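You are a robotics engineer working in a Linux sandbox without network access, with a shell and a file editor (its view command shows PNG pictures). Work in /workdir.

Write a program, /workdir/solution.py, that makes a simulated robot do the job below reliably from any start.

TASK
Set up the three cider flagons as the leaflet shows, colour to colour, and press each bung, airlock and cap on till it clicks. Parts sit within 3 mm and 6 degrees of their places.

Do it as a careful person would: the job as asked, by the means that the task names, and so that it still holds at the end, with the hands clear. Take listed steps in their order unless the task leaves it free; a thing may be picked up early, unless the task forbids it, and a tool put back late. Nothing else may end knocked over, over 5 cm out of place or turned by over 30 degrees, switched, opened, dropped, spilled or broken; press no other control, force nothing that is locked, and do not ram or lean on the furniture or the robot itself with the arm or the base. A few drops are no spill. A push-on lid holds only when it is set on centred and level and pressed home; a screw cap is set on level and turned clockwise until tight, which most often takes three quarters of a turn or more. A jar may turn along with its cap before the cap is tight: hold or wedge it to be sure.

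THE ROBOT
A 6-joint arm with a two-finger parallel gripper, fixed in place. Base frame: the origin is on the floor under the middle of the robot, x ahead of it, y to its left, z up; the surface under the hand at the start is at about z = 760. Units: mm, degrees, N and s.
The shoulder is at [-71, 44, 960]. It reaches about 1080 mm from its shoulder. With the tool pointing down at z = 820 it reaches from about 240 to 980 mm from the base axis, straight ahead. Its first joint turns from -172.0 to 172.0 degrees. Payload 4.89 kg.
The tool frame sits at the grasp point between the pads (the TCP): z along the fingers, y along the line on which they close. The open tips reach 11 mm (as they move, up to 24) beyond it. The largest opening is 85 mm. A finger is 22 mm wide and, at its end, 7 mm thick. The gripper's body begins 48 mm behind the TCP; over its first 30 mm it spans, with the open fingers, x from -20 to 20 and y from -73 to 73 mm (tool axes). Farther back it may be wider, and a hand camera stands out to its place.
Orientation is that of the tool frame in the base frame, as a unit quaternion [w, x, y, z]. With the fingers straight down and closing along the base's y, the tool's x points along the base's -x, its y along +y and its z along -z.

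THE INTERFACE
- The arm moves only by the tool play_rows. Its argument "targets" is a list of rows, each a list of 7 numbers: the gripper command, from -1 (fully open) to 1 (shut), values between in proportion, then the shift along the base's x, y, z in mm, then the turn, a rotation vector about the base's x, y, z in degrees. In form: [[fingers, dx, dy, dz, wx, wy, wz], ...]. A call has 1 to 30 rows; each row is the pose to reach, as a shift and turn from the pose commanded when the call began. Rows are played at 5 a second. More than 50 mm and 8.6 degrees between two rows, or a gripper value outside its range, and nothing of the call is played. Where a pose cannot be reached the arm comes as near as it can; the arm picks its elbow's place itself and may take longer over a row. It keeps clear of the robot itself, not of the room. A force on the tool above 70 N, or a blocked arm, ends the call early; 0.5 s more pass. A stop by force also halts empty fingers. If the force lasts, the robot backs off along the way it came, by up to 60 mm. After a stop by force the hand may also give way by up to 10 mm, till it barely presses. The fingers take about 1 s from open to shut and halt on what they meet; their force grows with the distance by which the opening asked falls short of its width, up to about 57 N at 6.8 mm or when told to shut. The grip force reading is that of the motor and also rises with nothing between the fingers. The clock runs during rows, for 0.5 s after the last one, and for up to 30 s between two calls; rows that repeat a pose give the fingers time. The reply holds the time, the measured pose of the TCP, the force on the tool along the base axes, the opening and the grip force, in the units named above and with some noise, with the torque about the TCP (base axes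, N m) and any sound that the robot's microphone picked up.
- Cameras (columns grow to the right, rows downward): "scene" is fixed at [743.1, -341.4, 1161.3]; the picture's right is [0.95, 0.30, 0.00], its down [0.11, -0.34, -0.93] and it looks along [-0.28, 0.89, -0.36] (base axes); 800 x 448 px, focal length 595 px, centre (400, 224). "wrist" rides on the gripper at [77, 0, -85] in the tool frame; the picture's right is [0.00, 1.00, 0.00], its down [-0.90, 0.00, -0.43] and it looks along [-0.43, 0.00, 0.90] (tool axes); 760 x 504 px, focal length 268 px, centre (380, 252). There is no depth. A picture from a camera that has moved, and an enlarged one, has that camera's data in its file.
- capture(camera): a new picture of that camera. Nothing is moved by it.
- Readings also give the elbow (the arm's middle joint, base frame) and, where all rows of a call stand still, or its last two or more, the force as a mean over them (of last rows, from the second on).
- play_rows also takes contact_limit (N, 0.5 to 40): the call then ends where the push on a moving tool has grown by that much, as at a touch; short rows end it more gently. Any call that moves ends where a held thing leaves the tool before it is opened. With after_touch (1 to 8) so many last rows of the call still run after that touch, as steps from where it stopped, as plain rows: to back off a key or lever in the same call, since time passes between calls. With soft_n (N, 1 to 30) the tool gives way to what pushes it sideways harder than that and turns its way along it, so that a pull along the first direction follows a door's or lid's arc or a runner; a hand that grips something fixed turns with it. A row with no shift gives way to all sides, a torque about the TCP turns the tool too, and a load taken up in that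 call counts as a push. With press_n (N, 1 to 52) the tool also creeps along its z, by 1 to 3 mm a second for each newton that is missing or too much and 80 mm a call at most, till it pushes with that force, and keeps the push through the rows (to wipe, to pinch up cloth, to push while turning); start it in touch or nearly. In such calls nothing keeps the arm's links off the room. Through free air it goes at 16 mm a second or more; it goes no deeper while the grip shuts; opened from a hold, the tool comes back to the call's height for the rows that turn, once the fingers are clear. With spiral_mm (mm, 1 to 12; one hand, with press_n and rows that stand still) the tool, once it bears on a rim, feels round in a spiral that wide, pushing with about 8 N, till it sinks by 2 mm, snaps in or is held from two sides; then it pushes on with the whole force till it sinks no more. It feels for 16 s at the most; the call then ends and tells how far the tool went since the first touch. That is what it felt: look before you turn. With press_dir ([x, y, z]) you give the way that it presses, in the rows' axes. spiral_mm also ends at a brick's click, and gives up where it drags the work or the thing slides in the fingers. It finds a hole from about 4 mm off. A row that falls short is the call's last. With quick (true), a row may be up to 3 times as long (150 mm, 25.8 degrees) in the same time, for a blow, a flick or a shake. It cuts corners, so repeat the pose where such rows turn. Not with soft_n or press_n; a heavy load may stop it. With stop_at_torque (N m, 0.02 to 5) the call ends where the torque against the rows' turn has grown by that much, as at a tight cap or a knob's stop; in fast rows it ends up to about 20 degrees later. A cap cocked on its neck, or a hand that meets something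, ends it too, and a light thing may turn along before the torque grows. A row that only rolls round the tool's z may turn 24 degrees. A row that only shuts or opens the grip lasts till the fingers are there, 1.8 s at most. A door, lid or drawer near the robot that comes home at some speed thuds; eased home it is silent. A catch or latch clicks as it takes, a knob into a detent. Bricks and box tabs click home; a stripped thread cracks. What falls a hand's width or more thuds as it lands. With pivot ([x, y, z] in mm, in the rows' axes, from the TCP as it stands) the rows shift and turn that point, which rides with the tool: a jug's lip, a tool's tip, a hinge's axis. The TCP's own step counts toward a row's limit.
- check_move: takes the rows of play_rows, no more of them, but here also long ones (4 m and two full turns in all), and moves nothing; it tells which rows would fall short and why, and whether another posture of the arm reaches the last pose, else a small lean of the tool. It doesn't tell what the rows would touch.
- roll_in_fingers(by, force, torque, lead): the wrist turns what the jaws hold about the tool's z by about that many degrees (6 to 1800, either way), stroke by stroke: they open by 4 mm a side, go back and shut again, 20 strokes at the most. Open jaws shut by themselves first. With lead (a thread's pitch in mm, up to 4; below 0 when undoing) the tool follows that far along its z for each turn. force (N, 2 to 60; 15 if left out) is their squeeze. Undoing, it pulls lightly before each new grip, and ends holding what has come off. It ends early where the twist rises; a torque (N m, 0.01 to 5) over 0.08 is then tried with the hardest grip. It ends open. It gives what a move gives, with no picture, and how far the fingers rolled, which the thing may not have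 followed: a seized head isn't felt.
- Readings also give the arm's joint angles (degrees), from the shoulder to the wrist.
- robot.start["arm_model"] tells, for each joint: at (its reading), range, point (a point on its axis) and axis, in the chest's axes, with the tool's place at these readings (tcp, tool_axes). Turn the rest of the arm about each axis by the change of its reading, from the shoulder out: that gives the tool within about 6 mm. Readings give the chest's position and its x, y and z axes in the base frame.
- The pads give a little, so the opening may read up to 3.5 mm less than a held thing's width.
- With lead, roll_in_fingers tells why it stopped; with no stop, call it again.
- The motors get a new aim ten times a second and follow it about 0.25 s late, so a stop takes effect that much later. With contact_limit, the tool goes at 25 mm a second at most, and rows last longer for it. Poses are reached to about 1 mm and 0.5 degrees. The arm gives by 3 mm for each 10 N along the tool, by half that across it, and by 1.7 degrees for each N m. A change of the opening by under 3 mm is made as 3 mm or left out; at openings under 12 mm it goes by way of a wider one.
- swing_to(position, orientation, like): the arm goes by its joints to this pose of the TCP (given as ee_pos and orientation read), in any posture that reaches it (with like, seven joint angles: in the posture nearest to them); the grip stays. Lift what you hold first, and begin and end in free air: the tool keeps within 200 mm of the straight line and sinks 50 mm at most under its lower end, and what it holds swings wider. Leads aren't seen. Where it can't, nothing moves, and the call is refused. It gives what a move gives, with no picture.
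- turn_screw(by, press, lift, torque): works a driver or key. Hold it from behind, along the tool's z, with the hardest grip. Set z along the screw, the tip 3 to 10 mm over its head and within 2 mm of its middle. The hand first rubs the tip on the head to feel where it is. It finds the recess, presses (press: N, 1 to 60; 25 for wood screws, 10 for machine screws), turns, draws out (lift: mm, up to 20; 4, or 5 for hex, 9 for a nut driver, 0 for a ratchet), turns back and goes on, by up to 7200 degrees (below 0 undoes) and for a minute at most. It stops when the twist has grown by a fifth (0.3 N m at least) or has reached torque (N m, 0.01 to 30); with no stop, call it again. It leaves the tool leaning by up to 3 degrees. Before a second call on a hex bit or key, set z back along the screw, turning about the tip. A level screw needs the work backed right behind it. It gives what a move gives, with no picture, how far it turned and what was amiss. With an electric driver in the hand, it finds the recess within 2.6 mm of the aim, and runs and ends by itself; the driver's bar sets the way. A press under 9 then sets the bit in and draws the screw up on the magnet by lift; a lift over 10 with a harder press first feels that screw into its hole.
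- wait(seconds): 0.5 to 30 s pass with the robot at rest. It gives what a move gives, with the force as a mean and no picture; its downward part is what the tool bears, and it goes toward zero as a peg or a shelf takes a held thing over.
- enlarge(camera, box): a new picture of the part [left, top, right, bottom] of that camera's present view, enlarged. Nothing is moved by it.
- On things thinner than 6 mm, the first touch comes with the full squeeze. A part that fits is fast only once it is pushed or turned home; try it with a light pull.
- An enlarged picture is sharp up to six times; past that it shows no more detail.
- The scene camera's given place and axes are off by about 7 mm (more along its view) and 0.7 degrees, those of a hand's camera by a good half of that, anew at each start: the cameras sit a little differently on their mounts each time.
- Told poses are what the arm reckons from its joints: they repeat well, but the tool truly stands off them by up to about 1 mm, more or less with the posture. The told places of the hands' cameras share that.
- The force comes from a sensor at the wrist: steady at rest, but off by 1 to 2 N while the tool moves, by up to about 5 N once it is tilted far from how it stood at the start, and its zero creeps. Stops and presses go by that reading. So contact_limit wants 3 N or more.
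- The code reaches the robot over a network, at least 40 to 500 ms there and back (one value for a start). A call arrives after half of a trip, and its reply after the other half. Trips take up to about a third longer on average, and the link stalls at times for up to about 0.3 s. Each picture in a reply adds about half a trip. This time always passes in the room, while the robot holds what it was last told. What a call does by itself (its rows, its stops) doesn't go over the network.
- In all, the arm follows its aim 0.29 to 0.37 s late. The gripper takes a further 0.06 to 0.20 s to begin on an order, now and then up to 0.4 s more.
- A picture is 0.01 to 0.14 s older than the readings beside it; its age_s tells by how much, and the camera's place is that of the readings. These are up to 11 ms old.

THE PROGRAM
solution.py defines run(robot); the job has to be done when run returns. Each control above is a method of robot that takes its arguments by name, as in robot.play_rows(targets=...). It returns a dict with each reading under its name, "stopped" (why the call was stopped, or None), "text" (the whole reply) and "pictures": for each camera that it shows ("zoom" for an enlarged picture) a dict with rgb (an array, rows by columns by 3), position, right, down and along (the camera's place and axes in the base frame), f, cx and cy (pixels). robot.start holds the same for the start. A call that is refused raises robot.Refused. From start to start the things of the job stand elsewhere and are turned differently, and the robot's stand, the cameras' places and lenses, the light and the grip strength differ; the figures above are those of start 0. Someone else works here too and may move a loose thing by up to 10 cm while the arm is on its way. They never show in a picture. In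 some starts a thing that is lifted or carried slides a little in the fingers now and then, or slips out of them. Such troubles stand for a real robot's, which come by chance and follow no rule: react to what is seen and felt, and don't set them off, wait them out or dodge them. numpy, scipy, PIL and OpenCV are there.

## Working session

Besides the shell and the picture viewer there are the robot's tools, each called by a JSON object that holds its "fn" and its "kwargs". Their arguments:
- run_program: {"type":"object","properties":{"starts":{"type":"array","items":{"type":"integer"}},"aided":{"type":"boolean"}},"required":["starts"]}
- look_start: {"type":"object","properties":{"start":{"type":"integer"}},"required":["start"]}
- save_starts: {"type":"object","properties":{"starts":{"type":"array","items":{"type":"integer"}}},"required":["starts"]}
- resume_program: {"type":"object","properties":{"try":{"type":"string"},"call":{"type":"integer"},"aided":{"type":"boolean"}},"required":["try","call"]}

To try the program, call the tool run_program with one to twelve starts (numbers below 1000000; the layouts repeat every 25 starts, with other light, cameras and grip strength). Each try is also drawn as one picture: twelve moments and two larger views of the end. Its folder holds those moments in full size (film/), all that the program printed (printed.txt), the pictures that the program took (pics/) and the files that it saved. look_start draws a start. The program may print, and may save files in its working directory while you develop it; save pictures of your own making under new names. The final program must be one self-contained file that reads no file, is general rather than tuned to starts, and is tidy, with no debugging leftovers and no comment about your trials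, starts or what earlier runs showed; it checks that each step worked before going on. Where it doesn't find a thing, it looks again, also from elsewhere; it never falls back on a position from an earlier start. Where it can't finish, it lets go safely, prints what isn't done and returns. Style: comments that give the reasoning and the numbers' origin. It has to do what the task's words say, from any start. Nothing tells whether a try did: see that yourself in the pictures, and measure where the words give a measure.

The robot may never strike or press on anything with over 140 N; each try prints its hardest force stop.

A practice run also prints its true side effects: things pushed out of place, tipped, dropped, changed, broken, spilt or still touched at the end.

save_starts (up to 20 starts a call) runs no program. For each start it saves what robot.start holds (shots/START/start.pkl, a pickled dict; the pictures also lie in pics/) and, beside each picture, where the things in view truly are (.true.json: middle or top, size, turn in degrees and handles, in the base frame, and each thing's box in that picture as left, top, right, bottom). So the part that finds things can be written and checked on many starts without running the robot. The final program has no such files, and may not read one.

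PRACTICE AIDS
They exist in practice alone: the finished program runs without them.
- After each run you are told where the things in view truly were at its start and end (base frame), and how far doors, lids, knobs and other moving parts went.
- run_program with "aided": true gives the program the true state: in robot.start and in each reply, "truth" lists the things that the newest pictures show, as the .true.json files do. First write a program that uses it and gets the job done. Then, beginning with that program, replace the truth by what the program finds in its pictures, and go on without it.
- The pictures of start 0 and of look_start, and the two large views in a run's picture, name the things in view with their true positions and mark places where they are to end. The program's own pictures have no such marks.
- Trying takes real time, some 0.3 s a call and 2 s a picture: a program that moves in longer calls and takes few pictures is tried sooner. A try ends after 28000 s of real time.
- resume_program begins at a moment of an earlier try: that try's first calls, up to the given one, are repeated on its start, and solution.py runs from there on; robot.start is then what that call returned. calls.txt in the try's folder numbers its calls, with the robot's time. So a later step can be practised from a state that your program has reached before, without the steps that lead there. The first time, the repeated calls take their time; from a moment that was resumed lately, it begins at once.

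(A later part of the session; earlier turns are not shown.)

```bash
cd /workdir && cat src/b_shapes.py && cat src/e_plan.py
```

```text
# ------------------------------------------------------------------------------------------
# Shapes. Each thing is a few convex pieces with a paint. The same pieces are matched to the
# pictures and used to keep the hand clear. The sizes were measured in enlarged pictures.
# ------------------------------------------------------------------------------------------

COLOURS = ("red", "yellow", "blue")
KINDS = ("flagon", "bung", "airlock", "cap")           # in the leaflet's order

# Turned parts, as (paint, [(height above the lower end, radius), ...]); "own" is the set's colour.
PROFILES = {
    "flagon": [("stone", [(0, 38), (4, 42), (73, 42)]),
               ("own", [(73, 42), (85, 42), (91.3, 39), (115, 17)]),
               ("own", [(115, 17), (135, 17)])],
    "bung": [("own", [(0, 8.5), (2, 10), (13, 10)]),
             ("own", [(13, 15.5), (26, 15.5)])],
    "airlock": [("own", [(0, 3), (3, 4.5), (22, 4.5)]),
                ("own", [(22, 10), (27, 16), (34, 16)]),
                ("white", [(34, 16), (70, 16)])],               # the clear cup looks pale
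    "cap": [("own", [(0, 20), (12, 20), (13, 19)])],
}
LENGTH = {kind: pieces[-1][1][-1][0] for kind, pieces in PROFILES.items()}
RADIUS = {kind: max(r for _, rings in pieces for _, r in rings) for kind, pieces in PROFILES.items()}

# Each part's cylinder for the pads: from, to (mm along it), its width, and spots to aim at.
GRIPPED = {"flagon": (115, 135, 34, (125, 128)), "bung": (13, 26, 31, (20, 23)),
           "airlock": (27, 70, 32, (42, 54)), "cap": (0, 13, 40, (7.5, 10))}

# The tray's own axes: x along the wells, y away from the ledge with the colour labels.
TRAY_TOP, WELL_FLOOR, WELL_RADIUS, WELL_PITCH = 20.0, 6.0, 43.0, 108.0

# The height of each part's lower end above the mat when it is home, and when it just meets
# what takes it. The plug and the stem go in all the way, the cap's skirt takes 8.5 mm of the cup.
SEATED = {"flagon": WELL_FLOOR, "bung": 128.0, "airlock": 132.0, "cap": 193.5}
MOUTH = {"flagon": TRAY_TOP, "bung": 141.0, "airlock": 154.0, "cap": 202.0}


class Piece:
    def __init__(self, paint, points):
        self.paint = paint
        self.points = np.array(points, float)
        self.hull = ConvexHull(self.points)
        self.faces = np.unique(self.hull.equations.round(4), axis=0)

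    def entry(self, origin, rays):
        """At what multiple of each ray it enters the piece; inf for a miss."""
        room = -origin @ self.faces[:, :3].T - self.faces[:, 3]
        rate = rays @ self.faces[:, :3].T + 1e-9
        crossing = room / rate
        enter = np.where(rate < 0, crossing, 0.0).max(axis=1)
        leave = np.where(rate > 0, crossing, np.inf).min(axis=1)
        return np.where(enter < leave, enter, np.inf)

    def skin(self, spacing):
        """Points all over the surface, about `spacing` apart, with all corners among them."""
        points = []
        for a, b, c in self.points[self.hull.simplices]:
            n = int(2 * max(np.linalg.norm(e) for e in (b - a, c - b, a - c)) / spacing) + 1
            i, j = np.triu_indices(n + 1)
            points.append(a + np.outer(i, b - a) / n + np.outer(n - j, c - a) / n)
        points = np.vstack(points)
        _, first = np.unique(np.round(points / spacing), axis=0, return_index=True)
        return np.vstack([self.points[self.hull.vertices], points[first]])


def turned(paint, rings, at=(0.0, 0.0), sides=36):
    rim = np.array([heading(360 * i / sides) for i in range(sides)])
    return Piece(paint, np.vstack([r * rim + [*at, s] for s, r in rings]))


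def block(paint, xs, ys, zs):
    return Piece(paint, [(x, y, z) for x in xs for y in ys for z in zs])


SHAPES = {kind: [turned(*piece) for piece in pieces] for kind, pieces in PROFILES.items()}
SHAPES["tray"] = [block("wood", (-165, 165), (-58, 58), (0, TRAY_TOP)),
                  block("wood", (-165, 165), (-80, -58), (0, 6))]
SHAPES["stand"] = [block("wood", (-21, 21), (-80, 80), (0, 7))] + [
    turned("wood", [(7, 13), (30, 13)], at=(0, y), sides=16) for y in (-55, 0, 55)]
# The leaflet is a board that leans back on a strut; its origin is the middle of its foot line.
SHAPES["leaflet"] = [Piece("white", [(x, y, z) for x in (-210, 210)
                                     for y, z in ((0, 6), (3, 0), (152, 265), (156, 263))]),
                     Piece("strut", [(x, y, z) for x in (-210, 210)
                                     for y, z in ((3, 0), (156, 263), (193, 0))])]
SHAPES["label"] = [block("own", (-34, 34), (-8.5, 8.5), (0, 0.2))]


@cache
def stack_shape(count):
    """A flagon with the parts that are home on it: the first `count` kinds."""
    return [Piece(piece.paint, piece.points + UP * (SEATED[kind] - WELL_FLOOR))
            for kind in KINDS[:count] for piece in SHAPES[kind]]


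@cache
def hand_shape(gap):
    """The gripper in the tool's axes, after its description and its pictures."""
    half, tip = gap / 2, tip_reach(gap)
    pieces = []
    for side in (-1, 1):
        outlines = [(11, [(half, tip), (half + 7, tip), (half, tip - 7), (half + 7, tip - 7)]),
                    (11, [(half, tip - 6.5), (half + 14.5, tip - 6.5),
                          (half, tip - 37.5), (half + 14.5, tip - 37.5)]),
                    (14, [(half + 2, tip - 30), (half + 16, tip - 30), (half + 31, tip - 43),
                          (half + 31, tip - 56), (half + 1, tip - 50)]),
                    (20, [(half + 1, tip - 38), (half + 14, tip - 38), (half + 31, tip - 50),
                          (70, -73), (70, -95), (8, -95)])]
        pieces += [Piece("hand", [(x, side * y, z) for x in (-width, width) for y, z in outline])
                   for width, outline in outlines]
    return pieces + [block("hand", (-20, 20), (-30, 30), (-80, -48)),           # palm
                     turned("hand", [(-165, 39), (-78, 39)], sides=12),         # body
                     block("hand", (-53, -31), (-14, 14), (-122, -83)),         # cable box
                     block("camera", (30, 97), (-15, 15), (-125, -84))]         # camera on its bracket


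# How freely a thing may move in a fit: the spread of its shifts (mm) and turns (degrees).
STANDING = np.array([30.0, 30.0, 0.0, 0.0, 0.0, 10.0])
LOOSE = np.array([20.0, 20.0, 6.0, 10.0, 10.0, 10.0])
IN_FINGERS = np.array([2.0, 0.5, 2.0, 0.5, 3.0, 0.5])       # in the tool's axes


class Thing:
    """A shape at a pose. A part's point is the middle of its lower end, its third axis points
    to its upper end, and a flagon's first axis points through the middle of its label."""

    def __init__(self, kind, colour, pose, pieces=None):
        self.kind, self.colour, self.pose = kind, colour, pose
        self.pieces = pieces or SHAPES[kind]
        self.freedom = STANDING
        corners = np.vstack([piece.points for piece in self.pieces])
        self.local_middle = (corners.min(axis=0) + corners.max(axis=0)) / 2
        self.size = np.linalg.norm(corners - self.local_middle, axis=1).max()

    def __str__(self):
        return f"{self.colour} {self.kind}" if self.colour else self.kind

    @property
    def axis(self):
        return self.pose[1][:, 2]

    @property
    def middle(self):
        return self.world(self.local_middle)

    def at(self, pose):
        other = copy(self)
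        other.pose = pose
        return other

    def world(self, local):
        return self.pose[0] + np.asarray(local, float) @ self.pose[1].T

    def local(self, world):
        return (world - self.pose[0]) @ self.pose[1]

    def paint(self, piece):
        return self.colour if piece.paint == "own" else piece.paint


# ------------------------------------------------------------------------------------------
# Keeping clear. The room is a relief: the height of whatever is highest over each spot.
# The hand and the arm stay above it, so straight up is always a safe way out.
# ------------------------------------------------------------------------------------------

# Margins (mm) for the fingertips, the rest of the hand and the arm, from tight to roomy, and
# what each grade costs in the choice of a grasp.
GRADES = (((1, 5, 10), 8.0), ((2, 5, 18), 3.0), ((5, 10, 18), 0.8), ((10, 18, 28), 0.0))
MARGINS = (0, 1, 2, 5, 10, 18, 28)


class Relief:
    def __init__(self, plan, heights):
        self.plan, self.grown = plan, {0: heights}

    def depth(self, points, margin):
        """How deep each point lies under the relief, once that is widened by the margin."""
        for less, more in zip(MARGINS, MARGINS[1:MARGINS.index(margin) + 1]):
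            if more not in self.grown:
                disc = np.hypot(*np.mgrid[less - more:more - less + 1, less - more:more - less + 1])
                self.grown[more] = cv2.dilate(self.grown[less], np.uint8(disc < more - less + 0.3))
        cells = np.clip(self.plan.cells(points) + 0.5, 0, self.plan.count - 1).astype(int)
        return self.grown[margin][cells[..., 1], cells[..., 0]] - points[..., 2]


class Table:
    """The table's level, the mat on it, and the clutter: all that is not modelled as a thing."""

    def __init__(self, tray):
        self.tray = tray
        self.fine, self.coarse = Plan(tray.pose[0], 560, 1), Plan(tray.pose[0], 560, 4)
        self.on_mat = np.zeros((self.coarse.count,) * 2, bool)
        self.clutter = 300.0                           # till it has been seen: higher than the leaflet
        self.stamps = {}

    @property
    def level(self):
        return self.tray.pose[0][2]

    def learn_mat(self, views):
        self.on_mat |= mat_outline(self.coarse.paint(views, "mat", self.level) > 0.5)

    def learn_clutter(self, views, things):
        """On the mat, clutter reaches up to where some view first sees past it. Beside the mat
        nothing is known, so the relief rises there to the height of fruit and tumblers."""
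        plan = self.coarse
        empty = [view.map("clear") * ((view.map("mat") > 0.4) | silhouettes(view, things, 3))
                 for view in views]
        solid, height = self.on_mat.copy(), np.zeros(self.on_mat.shape, np.float32)
        for z in range(2, 280, 12):
            points = plan.points(self.level + z)[solid]
            solid[solid] = np.max([view.sample(mask, view.project(points)[0])
                                   for view, mask in zip(views, empty)], axis=0) < 0.5
            # What is under 20 mm across is a shadow or an outline.
            solid = ndimage.binary_opening(solid, np.ones((5, 5)))
            height[solid] = z + 12
        outside = plan.cell * ndimage.distance_transform_edt(~self.on_mat)
        height = np.where(self.on_mat, height, np.minimum(25 + 0.8 * outside, 150)).astype(np.float32)
        cells = np.rint(plan.cells(self.fine.points(0.0))).astype(int)
        self.clutter = height[cells[..., 1], cells[..., 0]]

    def _stamp(self, thing):
        """The window of the fine grid that a thing covers, and its top's height in there."""
        key = thing.size, thing.pose[0].tobytes(), thing.pose[1].tobytes()
        if key not in self.stamps:
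            corners = self.fine.cells(thing.world(np.vstack([piece.points for piece in thing.pieces])))
            low, high = (np.clip(end, 0, self.fine.count - 1).astype(int)
                         for end in (corners.min(axis=0), corners.max(axis=0) + 2))
            window = np.s_[low[1]:high[1], low[0]:high[0]]
            above = thing.local(self.fine.place(*np.mgrid[window], 2000.0))
            down = -UP[None] @ thing.pose[1]
            top = 2000.0 - np.min([piece.entry(above.reshape(-1, 3), down) for piece in thing.pieces],
                                  axis=0).reshape(above.shape[:2])
            if thing.kind == "tray":
                across = np.min([np.hypot(above[..., 0] - x, above[..., 1])
                                 for x in WELL_PITCH * np.arange(-1, 2)], axis=0)
                top[across < WELL_RADIUS] = self.level + WELL_FLOOR
            self.stamps[key] = window, top
        return self.stamps[key]

    def relief(self, things, clutter=True):
        heights = np.full((self.fine.count,) * 2, self.level + self.clutter * clutter, np.float32)
        for thing in things:
            window, top = self._stamp(thing)
            heights[window] = np.maximum(heights[window], top)
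        return Relief(self.fine, heights)


@cache
def hand_skin(gap):
    """Points on the fingertips, and more thinly on the rest of the hand."""
    pieces = hand_shape(gap)
    tips = [pieces[i] for i in (0, 1, 4, 5)]
    return (np.vstack([piece.skin(5.0) for piece in tips]),
            np.vstack([piece.skin(16.0) for piece in pieces if piece not in tips]))


# The lower half of a ball, as directions from its middle.
UNDERSIDE = np.array([-UP] + [heading(a) * np.cos(dip) - UP * np.sin(dip)
                              for a in range(0, 360, 45) for dip in (0.1, 0.8)])


def arm_skin(kinematics, joints):
    centres, radii = kinematics.balls(joints)
    # The four balls at the shoulder stay within the robot's own stand.
    return (centres[4:, None] + radii[4:, None, None] * UNDERSIDE).reshape(-1, 3)


def placed(pose, points):
    return pose[0] + points @ pose[1].T


def backed_off(pose, distance):
    return shifted(pose, -distance * pose[1][:, 2])


def tightness(kinematics, relief, stops, worst=np.inf):
    """What it costs to put the hand at these (pose, gap) stops: inf if it touches or can't reach,
    or if the cost would be above `worst`."""
    tips = np.vstack([placed(pose, hand_skin(gap)[0]) for pose, gap in stops])
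    # Downward the fingertips need just 2 mm, for they have to reach round flat things.
    grades = list(takewhile(lambda grade: relief.depth(tips, grade[0][0]).max() < 0.2 - min(grade[0][0], 2),
                            [grade for grade in GRADES if grade[1] <= worst]))
    joints = [kinematics.joints(pose) for pose, _ in (stops[0], stops[-1]) if grades]
    if not grades or any(q is None for q in joints):
        return np.inf
    hand = np.vstack([placed(pose, hand_skin(gap)[1]) for pose, gap in stops])
    arm = np.vstack([arm_skin(kinematics, q) for q in joints])
    # The last 15 degrees before a joint's limit leave little room for corrections.
    spare = np.minimum(joints - kinematics.limits[:, 0], kinematics.limits[:, 1] - joints).min()
    for margins, cost in reversed(grades):
        if all(relief.depth(points, margin).max() < -margin
               for points, margin in zip((hand, arm), margins[1:])):
            return cost + 3.0 * ramp(spare, 15.0, 0.0)
    return np.inf


def path_through(kinematics, relief, stations, gap, load, margins):
    """Poses through the stations: straight up as far as needed, across with all joints turning
    evenly, and straight down. None where that is out of reach."""
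    corners = [kinematics.joints(pose, slack=10) for pose in stations]
    if any(q is None for q in corners):
        return None
    joints = []
    for (start, goal), (first, last) in zip(pairwise(stations), pairwise(corners)):
        count = int(max(np.abs(last - first).max() / 5, np.linalg.norm(goal[0] - start[0]) / 25)) + 1
        joints += list(np.linspace(first, last, count + 1))
    poses = [stations[0]] + [kinematics.pose(q) for q in joints[1:-1]] + [stations[-1]]
    (tips, hand), (near, far) = hand_skin(gap), margins
    skins = [(tips, near), (hand, far)]
    if load:
        skins.append((load.world(np.vstack([piece.points for piece in load.pieces])), near))
    if load and load.kind == "flagon":                 # it is full: keep it upright all the way
        poses[1:-1] = [(point, shortest_turn(axes @ load.axis, UP) @ axes) for point, axes in poses[1:-1]]
    for _ in range(3):                                 # lifting moves the arm's links, so check again
        lack = np.array([max(relief.depth(arm_skin(kinematics, q), far).max(),
                             *(relief.depth(placed(pose, points), margin).max() for points, margin in skins))
                         for pose, q in zip(poses, joints)]) + near
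        heights = ndimage.maximum_filter1d([point[2] for point, _ in poses] + np.maximum(lack, 0), 3)
        # One rise and one descent, without bobbing in between.
        heights = np.minimum(np.maximum.accumulate(heights), np.maximum.accumulate(heights[::-1])[::-1])
        poses = [(np.array([*point[:2], z]), axes) for (point, axes), z in zip(poses, heights)]
        joints = [kinematics.joints(pose, slack=8) for pose in poses]
        if any(q is None for q in joints):
            return None
        if lack.max() < 1:
            break
    # The arm lags by two rows; standing that long at the corners keeps it from cutting them.
    return poses[:1] * 2 + poses + poses[-1:] * 2 + stations[-1:]


def route(kinematics, relief, start, goal, gap, load=None):
    """A clear way from start to goal, or None. `load` is the thing carried, with its pose in the
    tool's axes; it is taken round tall things rather than over them."""
    def rise(poses):
        return max(point[2] for point, _ in poses) - max(start[0][2], goal[0][2])

    def effort(poses):
        return sum(np.linalg.norm(b[0] - a[0]) for a, b in pairwise(poses)) + 3 * rise(poses)

    first, last = kinematics.joints(start, slack=10), kinematics.joints(goal, slack=2)
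    if first is None or last is None:
        return None
    for margins in ((18, 28), (10, 18), (5, 10)):      # for the fingertips, and for all behind them
        ways = [path_through(kinematics, relief, [start, goal], gap, load, margins)]
        if not ways[0] or (load and rise(ways[0]) > 60):
            for share, side, far in product((0.2, 0.5, 0.8), range(0, 360, 45), (130, 260)):
                bend = shifted(kinematics.pose(first + share * (last - first)), far * heading(side))
                ways.append(path_through(kinematics, relief, [start, bend, goal], gap, load, margins))
        if any(ways):
            return min(filter(None, ways), key=effort)
    return None


# ------------------------------------------------------------------------------------------
# Grasps
# ------------------------------------------------------------------------------------------

SPARES = ((9, 0.0), (5, 0.7), (3, 2.0))     # room between each open pad and the part, and its cost
BACK_OFF = 40.0                             # the straight approach, longer than any part is gripped
HOVER = 75.0                                # from so high a held part shows clear of its seat
SPINS = {spin: turn(UP * spin) for spin in range(0, 360, 15)}


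class Grasp:
    """The tool's pose in a part's axes. Turned about the part's axis it is just as good."""

    def __init__(self, pose, width, cost):
        self.width, self.cost, self.slant = width, cost, angle_between(pose[1][:, 2], -UP)
        self.poses = [(spin @ pose[0], spin @ pose[1]) for spin in SPINS.values()]


@cache
def grasps(kind):
    """Grasps across the part's axis at every slant, the better the more of it the pads cover."""
    low, high, width, spots = GRIPPED[kind]
    along, tip, found = np.outer(np.arange(low + 0.5, high), UP), tip_reach(width), []
    for slant in range(-60, 61, 15) if kind == "flagon" else range(-165, 181, 15):
        axes = tool_down(0, slant)
        for spot, depth, aside in product(spots, (3.5, 5, 8, 12), (-6, 0, 6)):
            point = UP * spot + axes @ [aside, 0, depth - tip]
            x, _, z = ((along - point) @ axes).T
            # The pad is 22 mm wide; its outer 2 mm and its last millimetre don't count.
            covered = np.sum((np.abs(x) < 9) & (z < tip - 1) & (z > tip - 35))
            corners = point + np.array([(11, 0, tip), (-11, 0, tip)]) @ axes.T
            if covered >= 8 and (kind != "flagon" or corners[:, 2].min() > low):
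                cost = 0.4 * max(0, min(18, high - low) - covered) + 0.15 * abs(aside)
                # With the camera on the side of its lower end, that end can be seen going in.
                found.append(Grasp((point, axes), width, cost + 0.1 * (12 - depth) + 1.0 * (slant > 20)))
    if kind == "airlock":
        # Where both its sides are walled in, an airlock is taken end to end. The pads go 13 mm
        # past its axis, so that one of them bears on the cup's rim below as well as above.
        for side in (-1, 1):
            axes = turn([90 * side, 0, 0]) @ tool_down(0)
            found.append(Grasp((UP * 35 + axes @ [0, 0, 13 - tip_reach(70)], axes), 70, 6.0))
    return found


def lean_cost(degrees):
    """A leaning hand needs more room and sees less."""
    return 2.0 * (degrees / 45.0) ** 2


def holds(kinematics, grasp, part_pose, relief, limit, liking=None):
    """The ways to take or leave a part at a pose with this grasp that cost less than the limit:
    {spin about the part's axis: (cost, tool pose, opening)}."""
    found = {}
    for spin, tool in zip(SPINS, (compose(part_pose, pose) for pose in grasp.poses)):
        lean = np.degrees(np.arccos(np.clip(-tool[1][2, 2], -1, 1)))
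        base = lean_cost(lean) + 6.0 * abs(tool[1][2, 1])     # pads that don't close level push it about
        if lean > 110 or base > limit or relief.depth(placed(tool, hand_skin(grasp.width)[0]), 1).max() > 0:
            continue
        if kinematics.joints(shifted(tool, HOVER * UP)) is None:
            continue
        base += liking(tool) if liking else 0.0
        for spare, price in SPARES:
            opening, best = min(grasp.width + 2 * spare, 85), found.get(spin, (limit,))[0]
            if base + price < best:
                stops = [(tool, grasp.width)] + [(backed_off(tool, way), opening)
                                                 for way in (0, 7, 15, 25, BACK_OFF)]
                cost = base + price + tightness(kinematics, relief, stops, best - base - price)
                if cost < best:
                    found[spin] = cost, tool, opening
    return found


class Transfer(NamedTuple):
    cost: float
    width: float                 # of the part between the pads
    take: tuple                  # the tool's pose and opening at the part
    take_opening: int
    leave: tuple                 # and at the goal
    leave_opening: int


def plan_transfer(kinematics, part, goal, relief, limit=30.0, likings=(None, None)):
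    """The cheapest grasp that suits both the part's pose and the goal, or None."""
    labelled = part.kind == "flagon"
    poses = [pose if labelled else (pose[0], axes_about(pose[1][:, 2])) for pose in (part.pose, goal)]
    tilts = [angle_between(pose[1][:, 2], UP) for pose in poses]

    def least(grasp):
        """The cost that the two leans alone come to."""
        leans = [abs(grasp.slant - tilt) for tilt in tilts]
        return grasp.cost + sum(map(lean_cost, leans)) if leans[0] < 80 else np.inf

    best = None
    for grasp in sorted(grasps(part.kind), key=least):
        if least(grasp) >= limit:
            break
        takes = holds(kinematics, grasp, poses[0], relief,
                      limit - grasp.cost - lean_cost(abs(grasp.slant - tilts[1])), likings[0])
        if not takes:
            continue
        left = limit - grasp.cost - min(cost for cost, _, _ in takes.values())
        leaves = holds(kinematics, grasp, poses[1], relief, left, likings[1])
        for spin, other in product(takes, leaves):
            # A flagon set down with its label astray has to be turned afterwards.
            cost = grasp.cost + takes[spin][0] + leaves[other][0] + 8.0 * (labelled and spin != other)
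            if cost < limit:
                best, limit = Transfer(cost, grasp.width, *takes[spin][1:], *leaves[other][1:]), cost
    return best
```

```bash
cd /workdir && cat src/c_see.py
```

```text
# ------------------------------------------------------------------------------------------
# Pictures
# ------------------------------------------------------------------------------------------


def ramp(x, low, high):
    return np.clip((x - low) / (high - low), 0.0, 1.0)


def log_colour(rgb):
    """Logarithms turn shading and colour cast into mere offsets; the 4 damps noise in the dark."""
    return np.log(np.asarray(rgb, np.float32) + 4.0)


def greenish(logs):
    red, green, blue = np.moveaxis(logs, -1, 0)
    return (green - red > 0.08) & (green > blue) & (green > np.log(44.0))


# How surely a pixel has each paint, from a = log(red/green), b = log(blue/green) and the log of
# its brightness, all counted from the green mat's. Each ramp lies between what the paint shows
# under glare and what the nearest other paint shows. Typical (a, b, brightness): red (1.1, 0, 0.6),
# yellow (0.4, -0.9, 0.9), blue (-0.2, 0.5, 0.4), wood (0.5, -0.4, 0.3), white (0.2, 0.2, 0.7).
PAINTS = {
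    "red": lambda a, b, v: np.minimum(ramp(a, 0.4, 0.7), ramp(a + b, 0.4, 0.7)),
    "yellow": lambda a, b, v: np.minimum(ramp(0.5 * v - 2 * a - b, -0.12, 0.15), ramp(a, 0.1, 0.3))
    * ramp(-b, 0.15, 0.35),
    "blue": lambda a, b, v: np.minimum(ramp(b - a, 0.2, 0.5), ramp(b, 0.15, 0.35)),
    "wood": lambda a, b, v: np.minimum(ramp(a - b, 0.2, 0.55), ramp(a + b, 0.65, 0.45)),
    "white": lambda a, b, v: ramp(v, 0.05, 0.35) * ramp(np.hypot(a - 0.2, b - 0.17), 0.24, 0.12),
    "mat": lambda a, b, v: ramp(np.hypot(a, b), 0.22, 0.1) * ramp(v, 0.5, 0.35) * ramp(v, -1.3, -0.9),
}


class Camera:
    """What all pictures of one camera share: the mat's colour, and how far the camera truly
    sits off its told place (a shift and a turn in its own axes)."""

    def __init__(self):
        self.mount = np.zeros(6)
        self.mat = None

    def learn_mat(self, pictures):
        logs = np.vstack([log_colour(rgb)[::3, ::3].reshape(-1, 3) for rgb in pictures])
        logs = logs[greenish(logs)]
        if len(logs) < 300:
            raise Trouble("the green work mat is not in view")
        self.mat = np.median(logs, axis=0)


class View:
    def __init__(self, picture, camera, hand=None):
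        self.camera, self.hand = camera, hand
        self.rgb = np.asarray(picture["rgb"], np.uint8)
        self.told = (np.array(picture["position"], float),
                     np.column_stack([picture["right"], picture["down"], picture["along"]]))
        self.f, self.centre = picture["f"], np.array([picture["cx"], picture["cy"]], float)
        self.size = np.array(self.rgb.shape[1::-1])
        self.maps = {}

    @property
    def pose(self):
        return compose(self.told, (self.camera.mount[:3], turn(self.camera.mount[3:])))

    def project(self, points):
        origin, axes = self.pose
        seen = (np.asarray(points) - origin) @ axes
        depth = seen[..., 2]
        return self.centre + self.f * seen[..., :2] / np.maximum(depth, 1.0)[..., None], depth

    def rays(self, pixels):
        """Directions through pixels, scaled to a depth of 1."""
        flat = (np.asarray(pixels, float) - self.centre) / self.f
        return np.concatenate([flat, np.ones_like(flat[..., :1])], axis=-1) @ self.pose[1].T

    def on_level(self, pixels, z):
        origin, rays = self.pose[0], self.rays(pixels)
        return origin + rays * ((z - origin[2]) / rays[..., 2:])

    def map(self, name):
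        """One paint's share in each pixel, or "clear": where the hand does not hide the room."""
        if name not in self.maps:
            if name == "clear":
                self.maps[name] = self._clear_of_hand()
            else:
                logs = log_colour(cv2.GaussianBlur(self.rgb, (0, 0), 0.6)) - self.camera.mat
                red, green, blue = np.moveaxis(logs, -1, 0)
                share = PAINTS[name](red - green, blue - green, logs.max(axis=-1))
                self.maps[name] = share.astype(np.float32)
        return self.maps[name]

    def _clear_of_hand(self):
        step = 4
        pixels = step * (np.moveaxis(np.indices(self.size // step).T, 2, 2) + 0.5)
        hidden = np.zeros(pixels.shape[:2], bool)
        if self.hand:
            origin = self.hand.local(self.pose[0])
            rays = self.rays(pixels.reshape(-1, 2)) @ self.hand.pose[1]
            for piece in self.hand.pieces:
                if piece.paint == "hand":
                    hidden |= np.isfinite(piece.entry(origin, rays)).reshape(hidden.shape)
        # A rim of 0.6 degrees allows for the camera's mount.
        hidden = ndimage.binary_dilation(hidden, iterations=int(self.f * 0.01 / step) + 1)
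        return cv2.resize(np.float32(~hidden), self.size, interpolation=cv2.INTER_NEAREST)

    def sample(self, image, pixels):
        """The image (or the map of that name) between its pixels; 0 outside it."""
        image = self.map(image) if isinstance(image, str) else image
        grid = np.float32(pixels - 0.5).reshape(-1, 2)
        width = 1000
        padded = np.resize(grid, (len(grid) // width + 1, width, 2))
        values = cv2.remap(image, padded, None, cv2.INTER_LINEAR)
        return values.reshape(-1, *image.shape[2:])[:len(grid)].reshape(pixels.shape[:-1] + image.shape[2:])

    def hidden(self, points, things):
        """Which points lie behind one of the things, by more than a millimetre."""
        origin = self.pose[0]
        lengths = np.linalg.norm(points - origin, axis=1)
        return self.first_hit((points - origin) / lengths[:, None], things) < lengths - 1.0

    def first_hit(self, directions, things, paint=None):
        """How far along each unit direction the first piece (of that paint) is met."""
        origin, distance = self.pose[0], np.full(len(directions), np.inf)
        for thing in things:
            near = np.linalg.norm(np.cross(directions, thing.middle - origin), axis=1) < thing.size
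            for piece in thing.pieces if near.any() else ():
                if paint in (None, thing.paint(piece)):
                    met = piece.entry(thing.local(origin), directions[near] @ thing.pose[1])
                    distance[near] = np.minimum(distance[near], met)
        return distance


def outline(view, thing, others=(), count=48):
    """Where the thing's paints should end in a view, one entry to a paint and piece:
    (paint, points in the room, their pixels, outward normals, mm to a pixel)."""
    found = []
    for piece in thing.pieces:
        paint, corners = thing.paint(piece), thing.world(piece.points)
        pixels, depth = view.project(corners)
        if paint not in PAINTS or depth.min() < 20:
            continue
        order = cv2.convexHull(np.float32(pixels), returnPoints=False)[:, 0]
        order = np.append(order, order[0])
        sides = np.diff(pixels[order], axis=0)
        lengths = np.linalg.norm(sides, axis=1)
        run = np.append(0.0, np.cumsum(lengths))
        number = int(np.clip(run[-1] / 2, 8, count))
        marks = (np.arange(number) + 0.5) * run[-1] / number
        side = np.searchsorted(run, marks) - 1
        share = ((marks - run[side]) / lengths[side])[:, None]
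        points = (1 - share) * corners[order[side]] + share * corners[order[side + 1]]
        normals = sides[side, ::-1] * [1, -1] / lengths[side, None]
        pixels, depth = view.project(points)
        scale = depth / view.f
        # No edge shows where something stands in front, or where the same paint goes on behind.
        beside = view.rays(pixels + normals * np.maximum(1.5, 0.8 / scale)[:, None])
        beside /= np.linalg.norm(beside, axis=1, keepdims=True)
        company = [thing, *others]
        keep = (view.sample("clear", pixels) > 0.99) & np.isinf(view.first_hit(beside, company, paint))
        keep &= view.first_hit(beside, company) > np.linalg.norm(points - view.pose[0], axis=1) - 6.0
        if keep.any():
            found.append((paint, points[keep], pixels[keep], normals[keep], scale[keep]))
    return found


def find_edges(view, paint, pixels, normals, reach, fade):
    """How many pixels along each normal the paint ends, within `reach` pixels, and where such an
    end was found at all. Gloss mirrors the room near an outline, so the paint may fade `fade`
    pixels early; the edge itself is where the colour changes most."""
    step = max(0.8, reach / 10)
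    half, back = int(np.ceil(reach / step)), int(fade / step)
    offsets = step * np.arange(-half - 3 - back, half + 4)
    line = pixels[:, None] + offsets[:, None] * normals[:, None]
    share, colours = view.sample(paint, line), view.sample(view.rgb, line).astype(float)

    def windows(values, length):
        return np.lib.stride_tricks.sliding_window_view(values, length, axis=1)

    inside = windows(share, back + 2).max(axis=2)[:, :2 * half + 1]
    outside = windows(share[:, back + 5:], 2).mean(axis=2)
    logs = windows(log_colour(colours[:, back:]), 7)
    change = logs @ np.array([0.2, 0.4, 0.4, 0, -0.4, -0.4, -0.2])
    change = np.linalg.norm(change - 0.6 * change.mean(axis=2, keepdims=True), axis=2)
    strength = change * inside * (1 - 0.8 * outside)
    strength *= windows(view.sample("clear", line[:, back:]), 7).min(axis=2) > 0.99
    offsets = offsets[back + 3:-3]
    best = np.argmax(strength * (1 - 0.4 * np.abs(offsets) / reach), axis=1)
    rows = np.arange(len(best))
    # The blur mixes the two colours evenly about the true edge, which places it between pixels.
    colours = colours[rows[:, None], back + best[:, None] + np.arange(7)]
    inner, outer = colours[:, :1], colours[:, -1:]
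    mix = np.sum((colours - outer) * (inner - outer), axis=2) / (np.sum((inner - outer) ** 2, axis=2) + 1)
    offset = offsets[best] + step * (np.clip(mix, 0, 1).sum(axis=1) - 3.5)
    return offset, (strength[rows, best] > 0.08) & ((inside - outside)[rows, best] > 0.25)


def fade_of(thing):
    """How far inside its outline a thing's colour shows for sure: glaze mirrors more than plastic."""
    return 5.0 if thing.kind == "flagon" else 2.0


# The spread of the hand camera's mount, as described (mm, degrees), and of the table's level.
MOUNT_AND_LEVEL = np.array([4.0, 4.0, 4.0, 0.4, 0.4, 0.4, 20.0])


def fit(things, views, others=(), reaches=(8, 5, 3, 2, 1.5), calibrate=False, axes=np.eye(3)):
    """Moves things, within their freedom along `axes`, till their outlines lie on the edges in
    the views; these are sought within each of the `reaches` (mm) in turn. With `calibrate` the
    camera's mount and the table's level are found as well. Returns the share of each thing's
    visible outline that was matched."""
    camera, size = views[0].camera, 6 * len(things) + 7
    spread = np.concatenate([thing.freedom for thing in things] + [MOUNT_AND_LEVEL * calibrate])
    moved = np.zeros(size)                             # so far, in units of the spread
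    moved[-7:-1] = camera.mount / MOUNT_AND_LEVEL[:6] * calibrate
    for reach in reaches:
        rows, errors, sigmas = [np.zeros((0, size))], [[]], [[]]
        matched, total = np.zeros(len(things)), np.full(len(things), 4.0)
        for view, (index, thing) in product(views, enumerate(things)):
            origin, eye = view.pose
            rest = [other for other in (*things, *others) if other is not thing]
            for paint, points, pixels, normals, scale in outline(view, thing, rest):
                offset, ok = find_edges(view, paint, pixels, normals, max(reach / scale.mean(), 1.5),
                                        fade_of(thing) / scale.mean())
                sigma = np.maximum(0.35 * scale, 0.3)  # a third of a pixel, or the shapes' own error
                matched[index] += np.sum(ok & (np.abs(offset) * scale < 3 * sigma))
                total[index] += len(ok)
                # The way in which each point has to move to shift its edge by 1 mm.
                slope = -np.sum(normals * (pixels - view.centre), axis=1) / view.f
                way = np.column_stack([normals, slope]) @ eye.T
                row = np.zeros((len(ok), size))
                row[:, 6 * index:6 * index + 6] = np.hstack(
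                    [way @ axes, np.radians(np.cross(points - thing.middle, way)) @ axes])
                row[:, -7:] = np.hstack(
                    [-way @ eye, -np.radians(np.cross(points - origin, way)) @ eye, way[:, 2:]])
                rows.append(row[ok])
                errors.append((offset * scale)[ok])
                sigmas.append(sigma[ok])
        rows, errors, sigmas = np.vstack(rows) * spread, np.concatenate(errors), np.concatenate(sigmas)
        step = np.zeros(size)
        for width in (reach, reach / 2, reach / 4, reach / 8):       # ever stricter with outliers
            misfit = (errors - rows @ step) / np.maximum(width, 2 * sigmas)
            # Neighbouring edge points err alike: eight of them count as one.
            weighted = rows.T / (8 * sigmas ** 2 * (1 + misfit ** 2) ** 2)
            step = np.linalg.solve(weighted @ rows + np.eye(size), weighted @ errors - moved)
        moved += step
        step *= spread
        camera.mount += step[-7:-1]
        for index, thing in enumerate(things):
            shift, spin = step[6 * index:6 * index + 6].reshape(2, 3) @ axes.T
            pivot, spin = thing.middle, turn(spin)
            thing.pose = (pivot + spin @ (thing.pose[0] - pivot) + shift + UP * step[-1],
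                          spin @ thing.pose[1])
    return matched / total


def refit(thing, views, others, reach, axes=np.eye(3)):
    """Fits a thing whose pose may well be right already. A wide search can stray to the edge of
    a glare, so it counts only where it matches clearly more than a narrow one."""
    wide = thing.at(thing.pose)
    matched = fit([thing], views, others, (2, 1.5, 1.5), axes=axes)[0]
    more = fit([wide], views, others, (reach, 0.6 * reach, 2.5, 1.5, 1.5), axes=axes)[0]
    if more > matched + 0.03:
        thing.pose, matched = wide.pose, more
    return matched
```

```bash
cd /workdir && cat src/d_find.py
```

```text
# ------------------------------------------------------------------------------------------
# Finding things
# ------------------------------------------------------------------------------------------

TABLE_GUESS = 745.0      # a little under the "about 760" of the description; measured once seen


class Plan:
    """A square grid over the table, on which the views are laid as if seen from above."""

    def __init__(self, middle, half, cell):
        self.cell, self.count = cell, 2 * int(half / cell) + 1
        self.corner = np.array(middle[:2]) - cell * (self.count // 2)

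    def place(self, rows, columns, z):
        x, y = self.corner[0] + self.cell * columns, self.corner[1] + self.cell * rows
        return np.stack([x, y, np.broadcast_to(z, np.shape(x))], axis=-1)

    def points(self, z):
        return self.place(*np.indices((self.count, self.count)), z)

    def cells(self, points):
        """(column, row) of each point, unrounded."""
        return (points[..., :2] - self.corner) / self.cell

    def paint(self, views, paint, z, without=()):
        """The paint's mean share at the level z, over the views in which each cell is seen."""
        points, share, seen = self.points(z), 0.0, 0.3
        for view in views:
            pixels, depth = view.project(points)
            clear = view.sample(view.map("clear") * ~silhouettes(view, without), pixels) * (depth > 0)
            share, seen = share + clear * view.sample(paint, pixels), seen + clear
        return np.float32(share / seen)

    def best_place(self, patches, yaws):
        """Where a pattern of patches (map, weight, x range, y range) fits best: score, x, y, yaw."""
        middle, best = self.count // 2, (-np.inf,)
        for yaw in yaws:
            spin = cv2.getRotationMatrix2D((middle, middle), float(yaw), 1.0)
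            score = 0.0
            for image, weight, xs, ys in patches:
                box = [max(1, round((high - low) / self.cell)) for low, high in (xs, ys)]
                shift = [[0, 0, np.mean(xs) / self.cell], [0, 0, np.mean(ys) / self.cell]]
                score = score + weight * cv2.blur(cv2.warpAffine(image, spin - shift, image.shape), box)
            row, column = np.unravel_index(np.argmax(score), score.shape)
            if score[row, column] > best[0]:
                column_row = cv2.invertAffineTransform(spin) @ [column, row, 1]
                best = (score[row, column], *(self.corner + self.cell * column_row), yaw)
        return best


def silhouettes(view, things, rim=2):
    """The pixels that the things cover, with a rim of so many more."""
    mask = np.zeros(view.rgb.shape[:2], np.uint8)
    for thing in things:
        for piece in thing.pieces:
            pixels, depth = view.project(thing.world(piece.points))
            if depth.max() > 20:
                corners = np.int32(np.clip(pixels[depth > 20], -3e4, 3e4))
                cv2.fillConvexPoly(mask, cv2.convexHull(corners), 1)
    return cv2.dilate(mask, np.ones((2 * rim + 1, 2 * rim + 1), np.uint8)) > 0


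def frame_of(x0, x1, y0, y1, gap, width):
    """Four strips that frame a rectangle."""
    near, far = gap, gap + width
    return [((x0, x1), (y0 - far, y0 - near)), ((x0, x1), (y1 + near, y1 + far)),
            ((x0 - far, x0 - near), (y0, y1)), ((x1 + near, x1 + far), (y0, y1))]


def mat_outline(mask):
    """The convex outline of the largest patch of a mask, filled: the mat and all that is on it."""
    count, patches, stats, _ = cv2.connectedComponentsWithStats(
        cv2.morphologyEx(np.uint8(mask), cv2.MORPH_OPEN, np.ones((3, 3), np.uint8)))
    if count < 2:
        raise Trouble("the green work mat is not in view")
    largest = patches == 1 + np.argmax(stats[1:, cv2.CC_STAT_AREA])
    filled = np.zeros(mask.shape, np.uint8)
    return cv2.fillConvexPoly(filled, cv2.convexHull(cv2.findNonZero(np.uint8(largest))), 1) > 0


def places_to_search(view):
    """From the scene picture: the spot with most coloured things, then spots all over the mat."""
    mat = mat_outline(view.map("mat") > 0.5)
    coloured = mat & (np.max([view.map(colour) for colour in COLOURS], axis=0) > 0.8)
    places = []
    for mask in (coloured, mat):
        points = view.on_level(np.argwhere(mask)[:, ::-1], TABLE_GUESS + 15)
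        points = points[np.hypot(points[:, 0], points[:, 1]) < 1200]         # the arm's reach
        if mask is coloured and len(points):
            places.append(np.median(points, axis=0))
        for point in points[::97] if mask is mat else ():
            if all(np.linalg.norm(point - place) > 300 for place in places):
                places.append(point)
    return places


def find_tray(views, near):
    """A wooden slab with three coloured labels along one edge. Returns it and them, or None."""
    plan, found = Plan(near, 600, 5), []
    for level in TABLE_GUESS + np.array([0, -30, 30]):
        wood = plan.paint(views, "wood", level + 15)
        coloured = sum(plan.paint(views, colour, level + 6) for colour in COLOURS)
        patches = [(wood, 1.0, (-160, 160), (-55, 55))]
        patches += [(wood, -0.25, *strip) for strip in frame_of(-165, 165, -80, 58, 8, 15)]
        patches += [(coloured, 0.4, (x - 30, x + 30), (-78, -62)) for x in WELL_PITCH * np.arange(-1, 2)]
        found.append((*plan.best_place(patches, range(0, 360, 3)), level))
    score, x, y, yaw, level = max(found)
    if score < 1.1:                                    # a bare board scores 1 at the most
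        return None
    tray, labels = Thing("tray", None, (np.array([x, y, level]), turn(UP * yaw))), []
    for x in WELL_PITCH * np.arange(-1, 2):
        spots = tray.world([(x + dx, -70 + dy, 6) for dx in range(-30, 31, 6) for dy in (-6, 0, 6)])
        shares = [sum(view.sample(c, view.project(spots)[0]).mean() for view in views) for c in COLOURS]
        labels.append((shares, (tray.world([x, -70, 6]), tray.pose[1])))
    order = max(permutations(range(3)), key=lambda o: sum(l[0][i] for l, i in zip(labels, o)))
    return [tray] + [Thing("label", COLOURS[i], pose) for (_, pose), i in zip(labels, order)]


def find_stand(views, tray, others):
    """The small wooden stand for the airlocks, which is only in the way."""
    level = tray.pose[0][2]
    plan = Plan(tray.pose[0], 420, 4)
    wood = plan.paint(views, "wood", level + 8, without=[tray, *others])
    patches = [(wood, 1.0, (-20, 20), (-78, 78))]
    patches += [(wood, -0.4, *strip) for strip in frame_of(-22, 22, -80, 80, 8, 12)]
    score, x, y, yaw = plan.best_place(patches, range(0, 180, 3))
    return Thing("stand", None, (np.array([x, y, level]), turn(UP * yaw))) if score > 0.4 else None


def find_leaflet(views, tray):
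    """The white board that faces the tray from behind, by its foot line on the mat."""
    level = tray.pose[0][2]
    plan = Plan(tray.pose[0], 480, 5)
    white, mat = plan.paint(views, "white", level + 3), plan.paint(views, "mat", level + 3)
    far = np.float32(np.linalg.norm(plan.points(level) - tray.pose[0], axis=2) / 1000)
    patches = [(white, 1.0, (-205, 205), (0, 20)), (mat, 0.6, (-205, 205), (-20, 0)),
               (mat, -1.0, (-205, 205), (5, 60)), (far, -1.0, (0, 5), (0, 5)),
               (white, -0.3, (-230, -210), (0, 20)), (white, -0.3, (210, 230), (0, 20))]
    score, x, y, yaw = plan.best_place(patches, heading_of(tray.pose[1][:, 0]) + np.arange(-45, 46, 2))
    return Thing("leaflet", None, (np.array([x, y, level]), turn(UP * yaw))) if score > 0.4 else None


# The height along each part of the middle of its colour.
COLOUR_MIDDLE = {"flagon": 95.0, "bung": 16.0, "airlock": 26.0, "cap": 6.5}


def resting_ways(kind):
    """The ways in which a part can rest: (axis, height of its colour's middle, handicap).
    The unusual ways have a handicap, so that they win only where they clearly fit better."""
    middle, airlock = COLOUR_MIDDLE[kind], kind == "airlock"
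    ways = [(UP, middle, 0.0)]
    if kind == "flagon":
        return ways
    if kind != "cap":                                  # a cap's outline is the same either way up
        ways.append((-UP, LENGTH[kind] - middle, 0.03 if airlock else 0.08))
    step = 20 if airlock else 45
    return ways + [(heading(a), RADIUS[kind], 0.0 if airlock else 0.1) for a in range(0, 360, step)]


def support(thing, views, others, shifts=np.zeros((1, 3))):
    """How well the views bear the thing out, from 0 to 1, for each shift: its paints should be
    there just inside its outline and gone just outside."""
    agreed, count = np.zeros(len(shifts)), 8.0
    for view in views:
        moves = view.project(thing.middle + shifts)[0] - view.project(thing.middle)[0]
        for paint, _, pixels, normals, scale in outline(view, thing, others, count=24):
            spots = pixels + moves[:, None]
            rim, inside, outside = (
                view.sample(paint, spots + side * normals * np.maximum(mm / scale, least)[:, None])
                for side, mm, least in ((-1, 1.0, 0.6), (-1, fade_of(thing), 1.5), (1, 2.0, 1.5)))
            agreed += np.sum(np.maximum(rim, inside) * (1 - outside), axis=1)
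            count += len(pixels)
    return agreed / count


def settle(part, ground, tilt, height):
    """A part that stands upright and on the ground, within that tilt and height, does so exactly.
    That leaves a fit only its place to find. Airlocks rest in too many ways for this."""
    spot = part.world(UP * COLOUR_MIDDLE[part.kind]) * [1, 1, 0]
    spot[2] = ground.depth(spot, 0)
    part.freedom = LOOSE
    upright = angle_between(part.axis, UP) < tilt and abs(spot[2] - part.pose[0][2]) < height
    if upright and part.kind != "airlock":
        part.pose = spot, shortest_turn(part.axis, UP) @ part.pose[1]
        part.freedom = STANDING * [1, 1, 1, 1, 1, 0]
    return part


def find_parts(colour, kinds, views, table, others):
    """The parts of those kinds in one colour, as far as they are seen: {kind: thing}.
    Every spot where the views agree on the colour is tried with every kind in every way."""
    large, plan, level = "flagon" in kinds, table.coarse, table.level
    ground = table.relief([thing for thing in others if thing.kind in ("tray", "stand")], clutter=False)
    known = [thing for thing in others if thing.kind == "leaflet" or thing.colour == colour]
    share = np.max([plan.paint(views, colour, level + z, without=known)
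                    for z in ((95,) if large else (14, 26, 40))], axis=0)
    share = cv2.GaussianBlur(share, (0, 0), (20 if large else 6) / plan.cell) * table.on_mat
    peaks = np.argwhere((share > 0.1) & (share == ndimage.maximum_filter(share, 7)))
    peaks = sorted(peaks, key=lambda peak: -share[tuple(peak)])[:3 + 2 * len(kinds)]
    span = np.arange(-9, 10, 3) * (2 if large else 1)
    shifts = np.array([(x, y, z) for x in span for y in span for z in (0, 6, 13, 20)], float)

    def doubt(thing, shifts=np.zeros((1, 3))):
        """A part can neither float nor lie inside the wood; 4 mm are allowed for error."""
        corners = thing.world(np.vstack([piece.points[::3] for piece in thing.pieces]))
        sunk = ground.depth(corners + shifts[:, None], 0).max(axis=1)
        return np.clip(0.02 * (np.where(sunk < 0, -sunk, sunk / 3) - 4), 0, 0.2)

    choices = {}
    for kind in kinds:
        tried = []
        for peak in peaks:
            guesses = []
            for axis, height, handicap in resting_ways(kind):
                point = plan.place(*peak, level + height) - COLOUR_MIDDLE[kind] * axis
                thing = Thing(kind, colour, (point, axes_about(axis)))
                scores = support(thing, views, others, shifts) - doubt(thing, shifts) - handicap
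                guesses.append((scores.max(), handicap, shifted(thing.pose, shifts[scores.argmax()])))
            tried += sorted(guesses, key=lambda guess: -guess[0])[:2]
        choices[kind] = [(0.3, None)]                  # under this score a part counts as not seen
        for _, handicap, pose in sorted(tried, key=lambda guess: -guess[0])[:7]:
            thing = Thing(kind, colour, pose)
            thing.freedom = LOOSE * (1 if kind == "airlock" else np.array([1, 1, 1, 0.3, 0.3, 1]))
            fit([thing], views, others, reaches=(6, 4, 3, 2))
            score = support(thing, views, others)[0] - doubt(thing)[0] - handicap
            choices[kind].append((score, settle(thing, ground, 15, 9)))

    def worth(choice):
        spots = [thing.world(UP * COLOUR_MIDDLE[thing.kind]) for _, thing in choice if thing]
        apart = all(np.linalg.norm(a - b) > 20 for a, b in combinations(spots, 2))
        return sum(score for score, _ in choice) if apart else -np.inf

    best = max(product(*choices.values()), key=worth)
    return {thing.kind: thing for _, thing in best if thing}


def fit_in_fingers(part, view, gap, others):
    """The held part's pose in the view. It can only slide and swivel in the plane of the pads."""
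    axes, pinch = view.hand.pose[1], part.world(UP * np.mean(GRIPPED[part.kind][:2]))
    across = axes[:, 1] @ part.pose[1]
    squash = np.outer(across, across) * (part.kind == "bung") * max(0.0, 1 - (gap + 1) / GRIPPED["bung"][2])
    near = Thing(part.kind, part.colour, part.pose,
                 [Piece(piece.paint, piece.points - piece.points @ squash) for piece in part.pieces])
    near.freedom = IN_FINGERS
    shifts = np.array(list(product(range(-18, 19, 3), [0], (-3, 0, 3)))) @ axes.T
    guesses = []
    for swivel, slide in product(range(-90, 91, 10), (-9, 0, 9, 18)):
        guess = near.at(shifted(twisted(part.pose, pinch, swivel, axes[:, 1]), slide * axes[:, 2]))
        scores = support(guess, [view], others, shifts) - abs(swivel) / 900 - abs(slide) / 400
        guesses.append((scores.max(), guess.at(shifted(guess.pose, shifts[scores.argmax()]))))
    found = [(refit(near, [view], others, 6, axes), near)]
    # Little of a held part's outline shows, so a far pose has to match clearly better.
    for _, far in sorted(guesses, key=lambda guess: -guess[0])[:4]:
        far.freedom = IN_FINGERS * [3, 1, 3, 1, 3, 1]
        found.append((refit(far, [view], others, 5, axes) - 0.12, far))
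    return max(found, key=lambda pair: pair[0])[1].pose


def read_label(flagon, views, others):
    """Turns the flagon's first axis to its label, a paler patch 84 degrees wide from 32 to 61 mm
    up. Where no view shows it, that is to the side least seen. Returns how surely, from 0 to 1,
    the patch and one of its ends were seen."""
    outward = np.array([heading(a) for a in range(360)])
    heights = np.array([27, 29, 34, 36, 40, 45, 50, 57, 59, 64, 66], float)
    skin = flagon.world(RADIUS["flagon"] * outward + heights[:, None, None] * UP)
    inside, rising = np.zeros(360), np.zeros(360)
    for view in views:
        pixels, depth = view.project(skin)
        toward = view.pose[0] - skin[5]
        facing = np.sum(toward * (outward @ flagon.pose[1].T), axis=1) / np.linalg.norm(toward, axis=1)
        # Views count fully where they are square enough and finer than 1 mm to a pixel.
        weight = ramp(facing, 0.2, 0.55) * np.minimum(view.f / np.maximum(depth[5], 1.0), 1.0)
        weight *= view.sample("clear", pixels).min(axis=0) * ~view.hidden(skin[0], others)
        # Paper and glaze differ most in blue, by 0.15 to 0.3 in its logarithm.
        blue = log_colour(view.sample(view.rgb, pixels))[..., 2]
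        paler = np.minimum(blue[2:4].mean(axis=0) - blue[:2].mean(axis=0) + 0.03,
                           blue[7:9].mean(axis=0) - blue[9:].mean(axis=0) - 0.03)
        inside += weight * np.clip(paler / 0.1 - 0.5, -0.5, 1.0)
        step = ndimage.correlate1d(blue[2:9], [-0.5, -0.5, 0, 0.5, 0.5], mode="wrap")
        rising += weight * np.clip(np.median(step, axis=0) / 0.1, -2.0, 2.0)
    ends = np.roll(rising, 42), -np.roll(rising, -42)
    score = ndimage.uniform_filter1d(inside, 85, mode="wrap") + 0.1 * sum(ends)
    best = int(np.argmax(ndimage.gaussian_filter1d(score, 1.0, mode="wrap")))
    flagon.pose = flagon.pose[0], flagon.pose[1] @ turn(UP * best)
    return min(1.0, 2 * score[best], max(ends[0][best], ends[1][best]) / 1.5)
```

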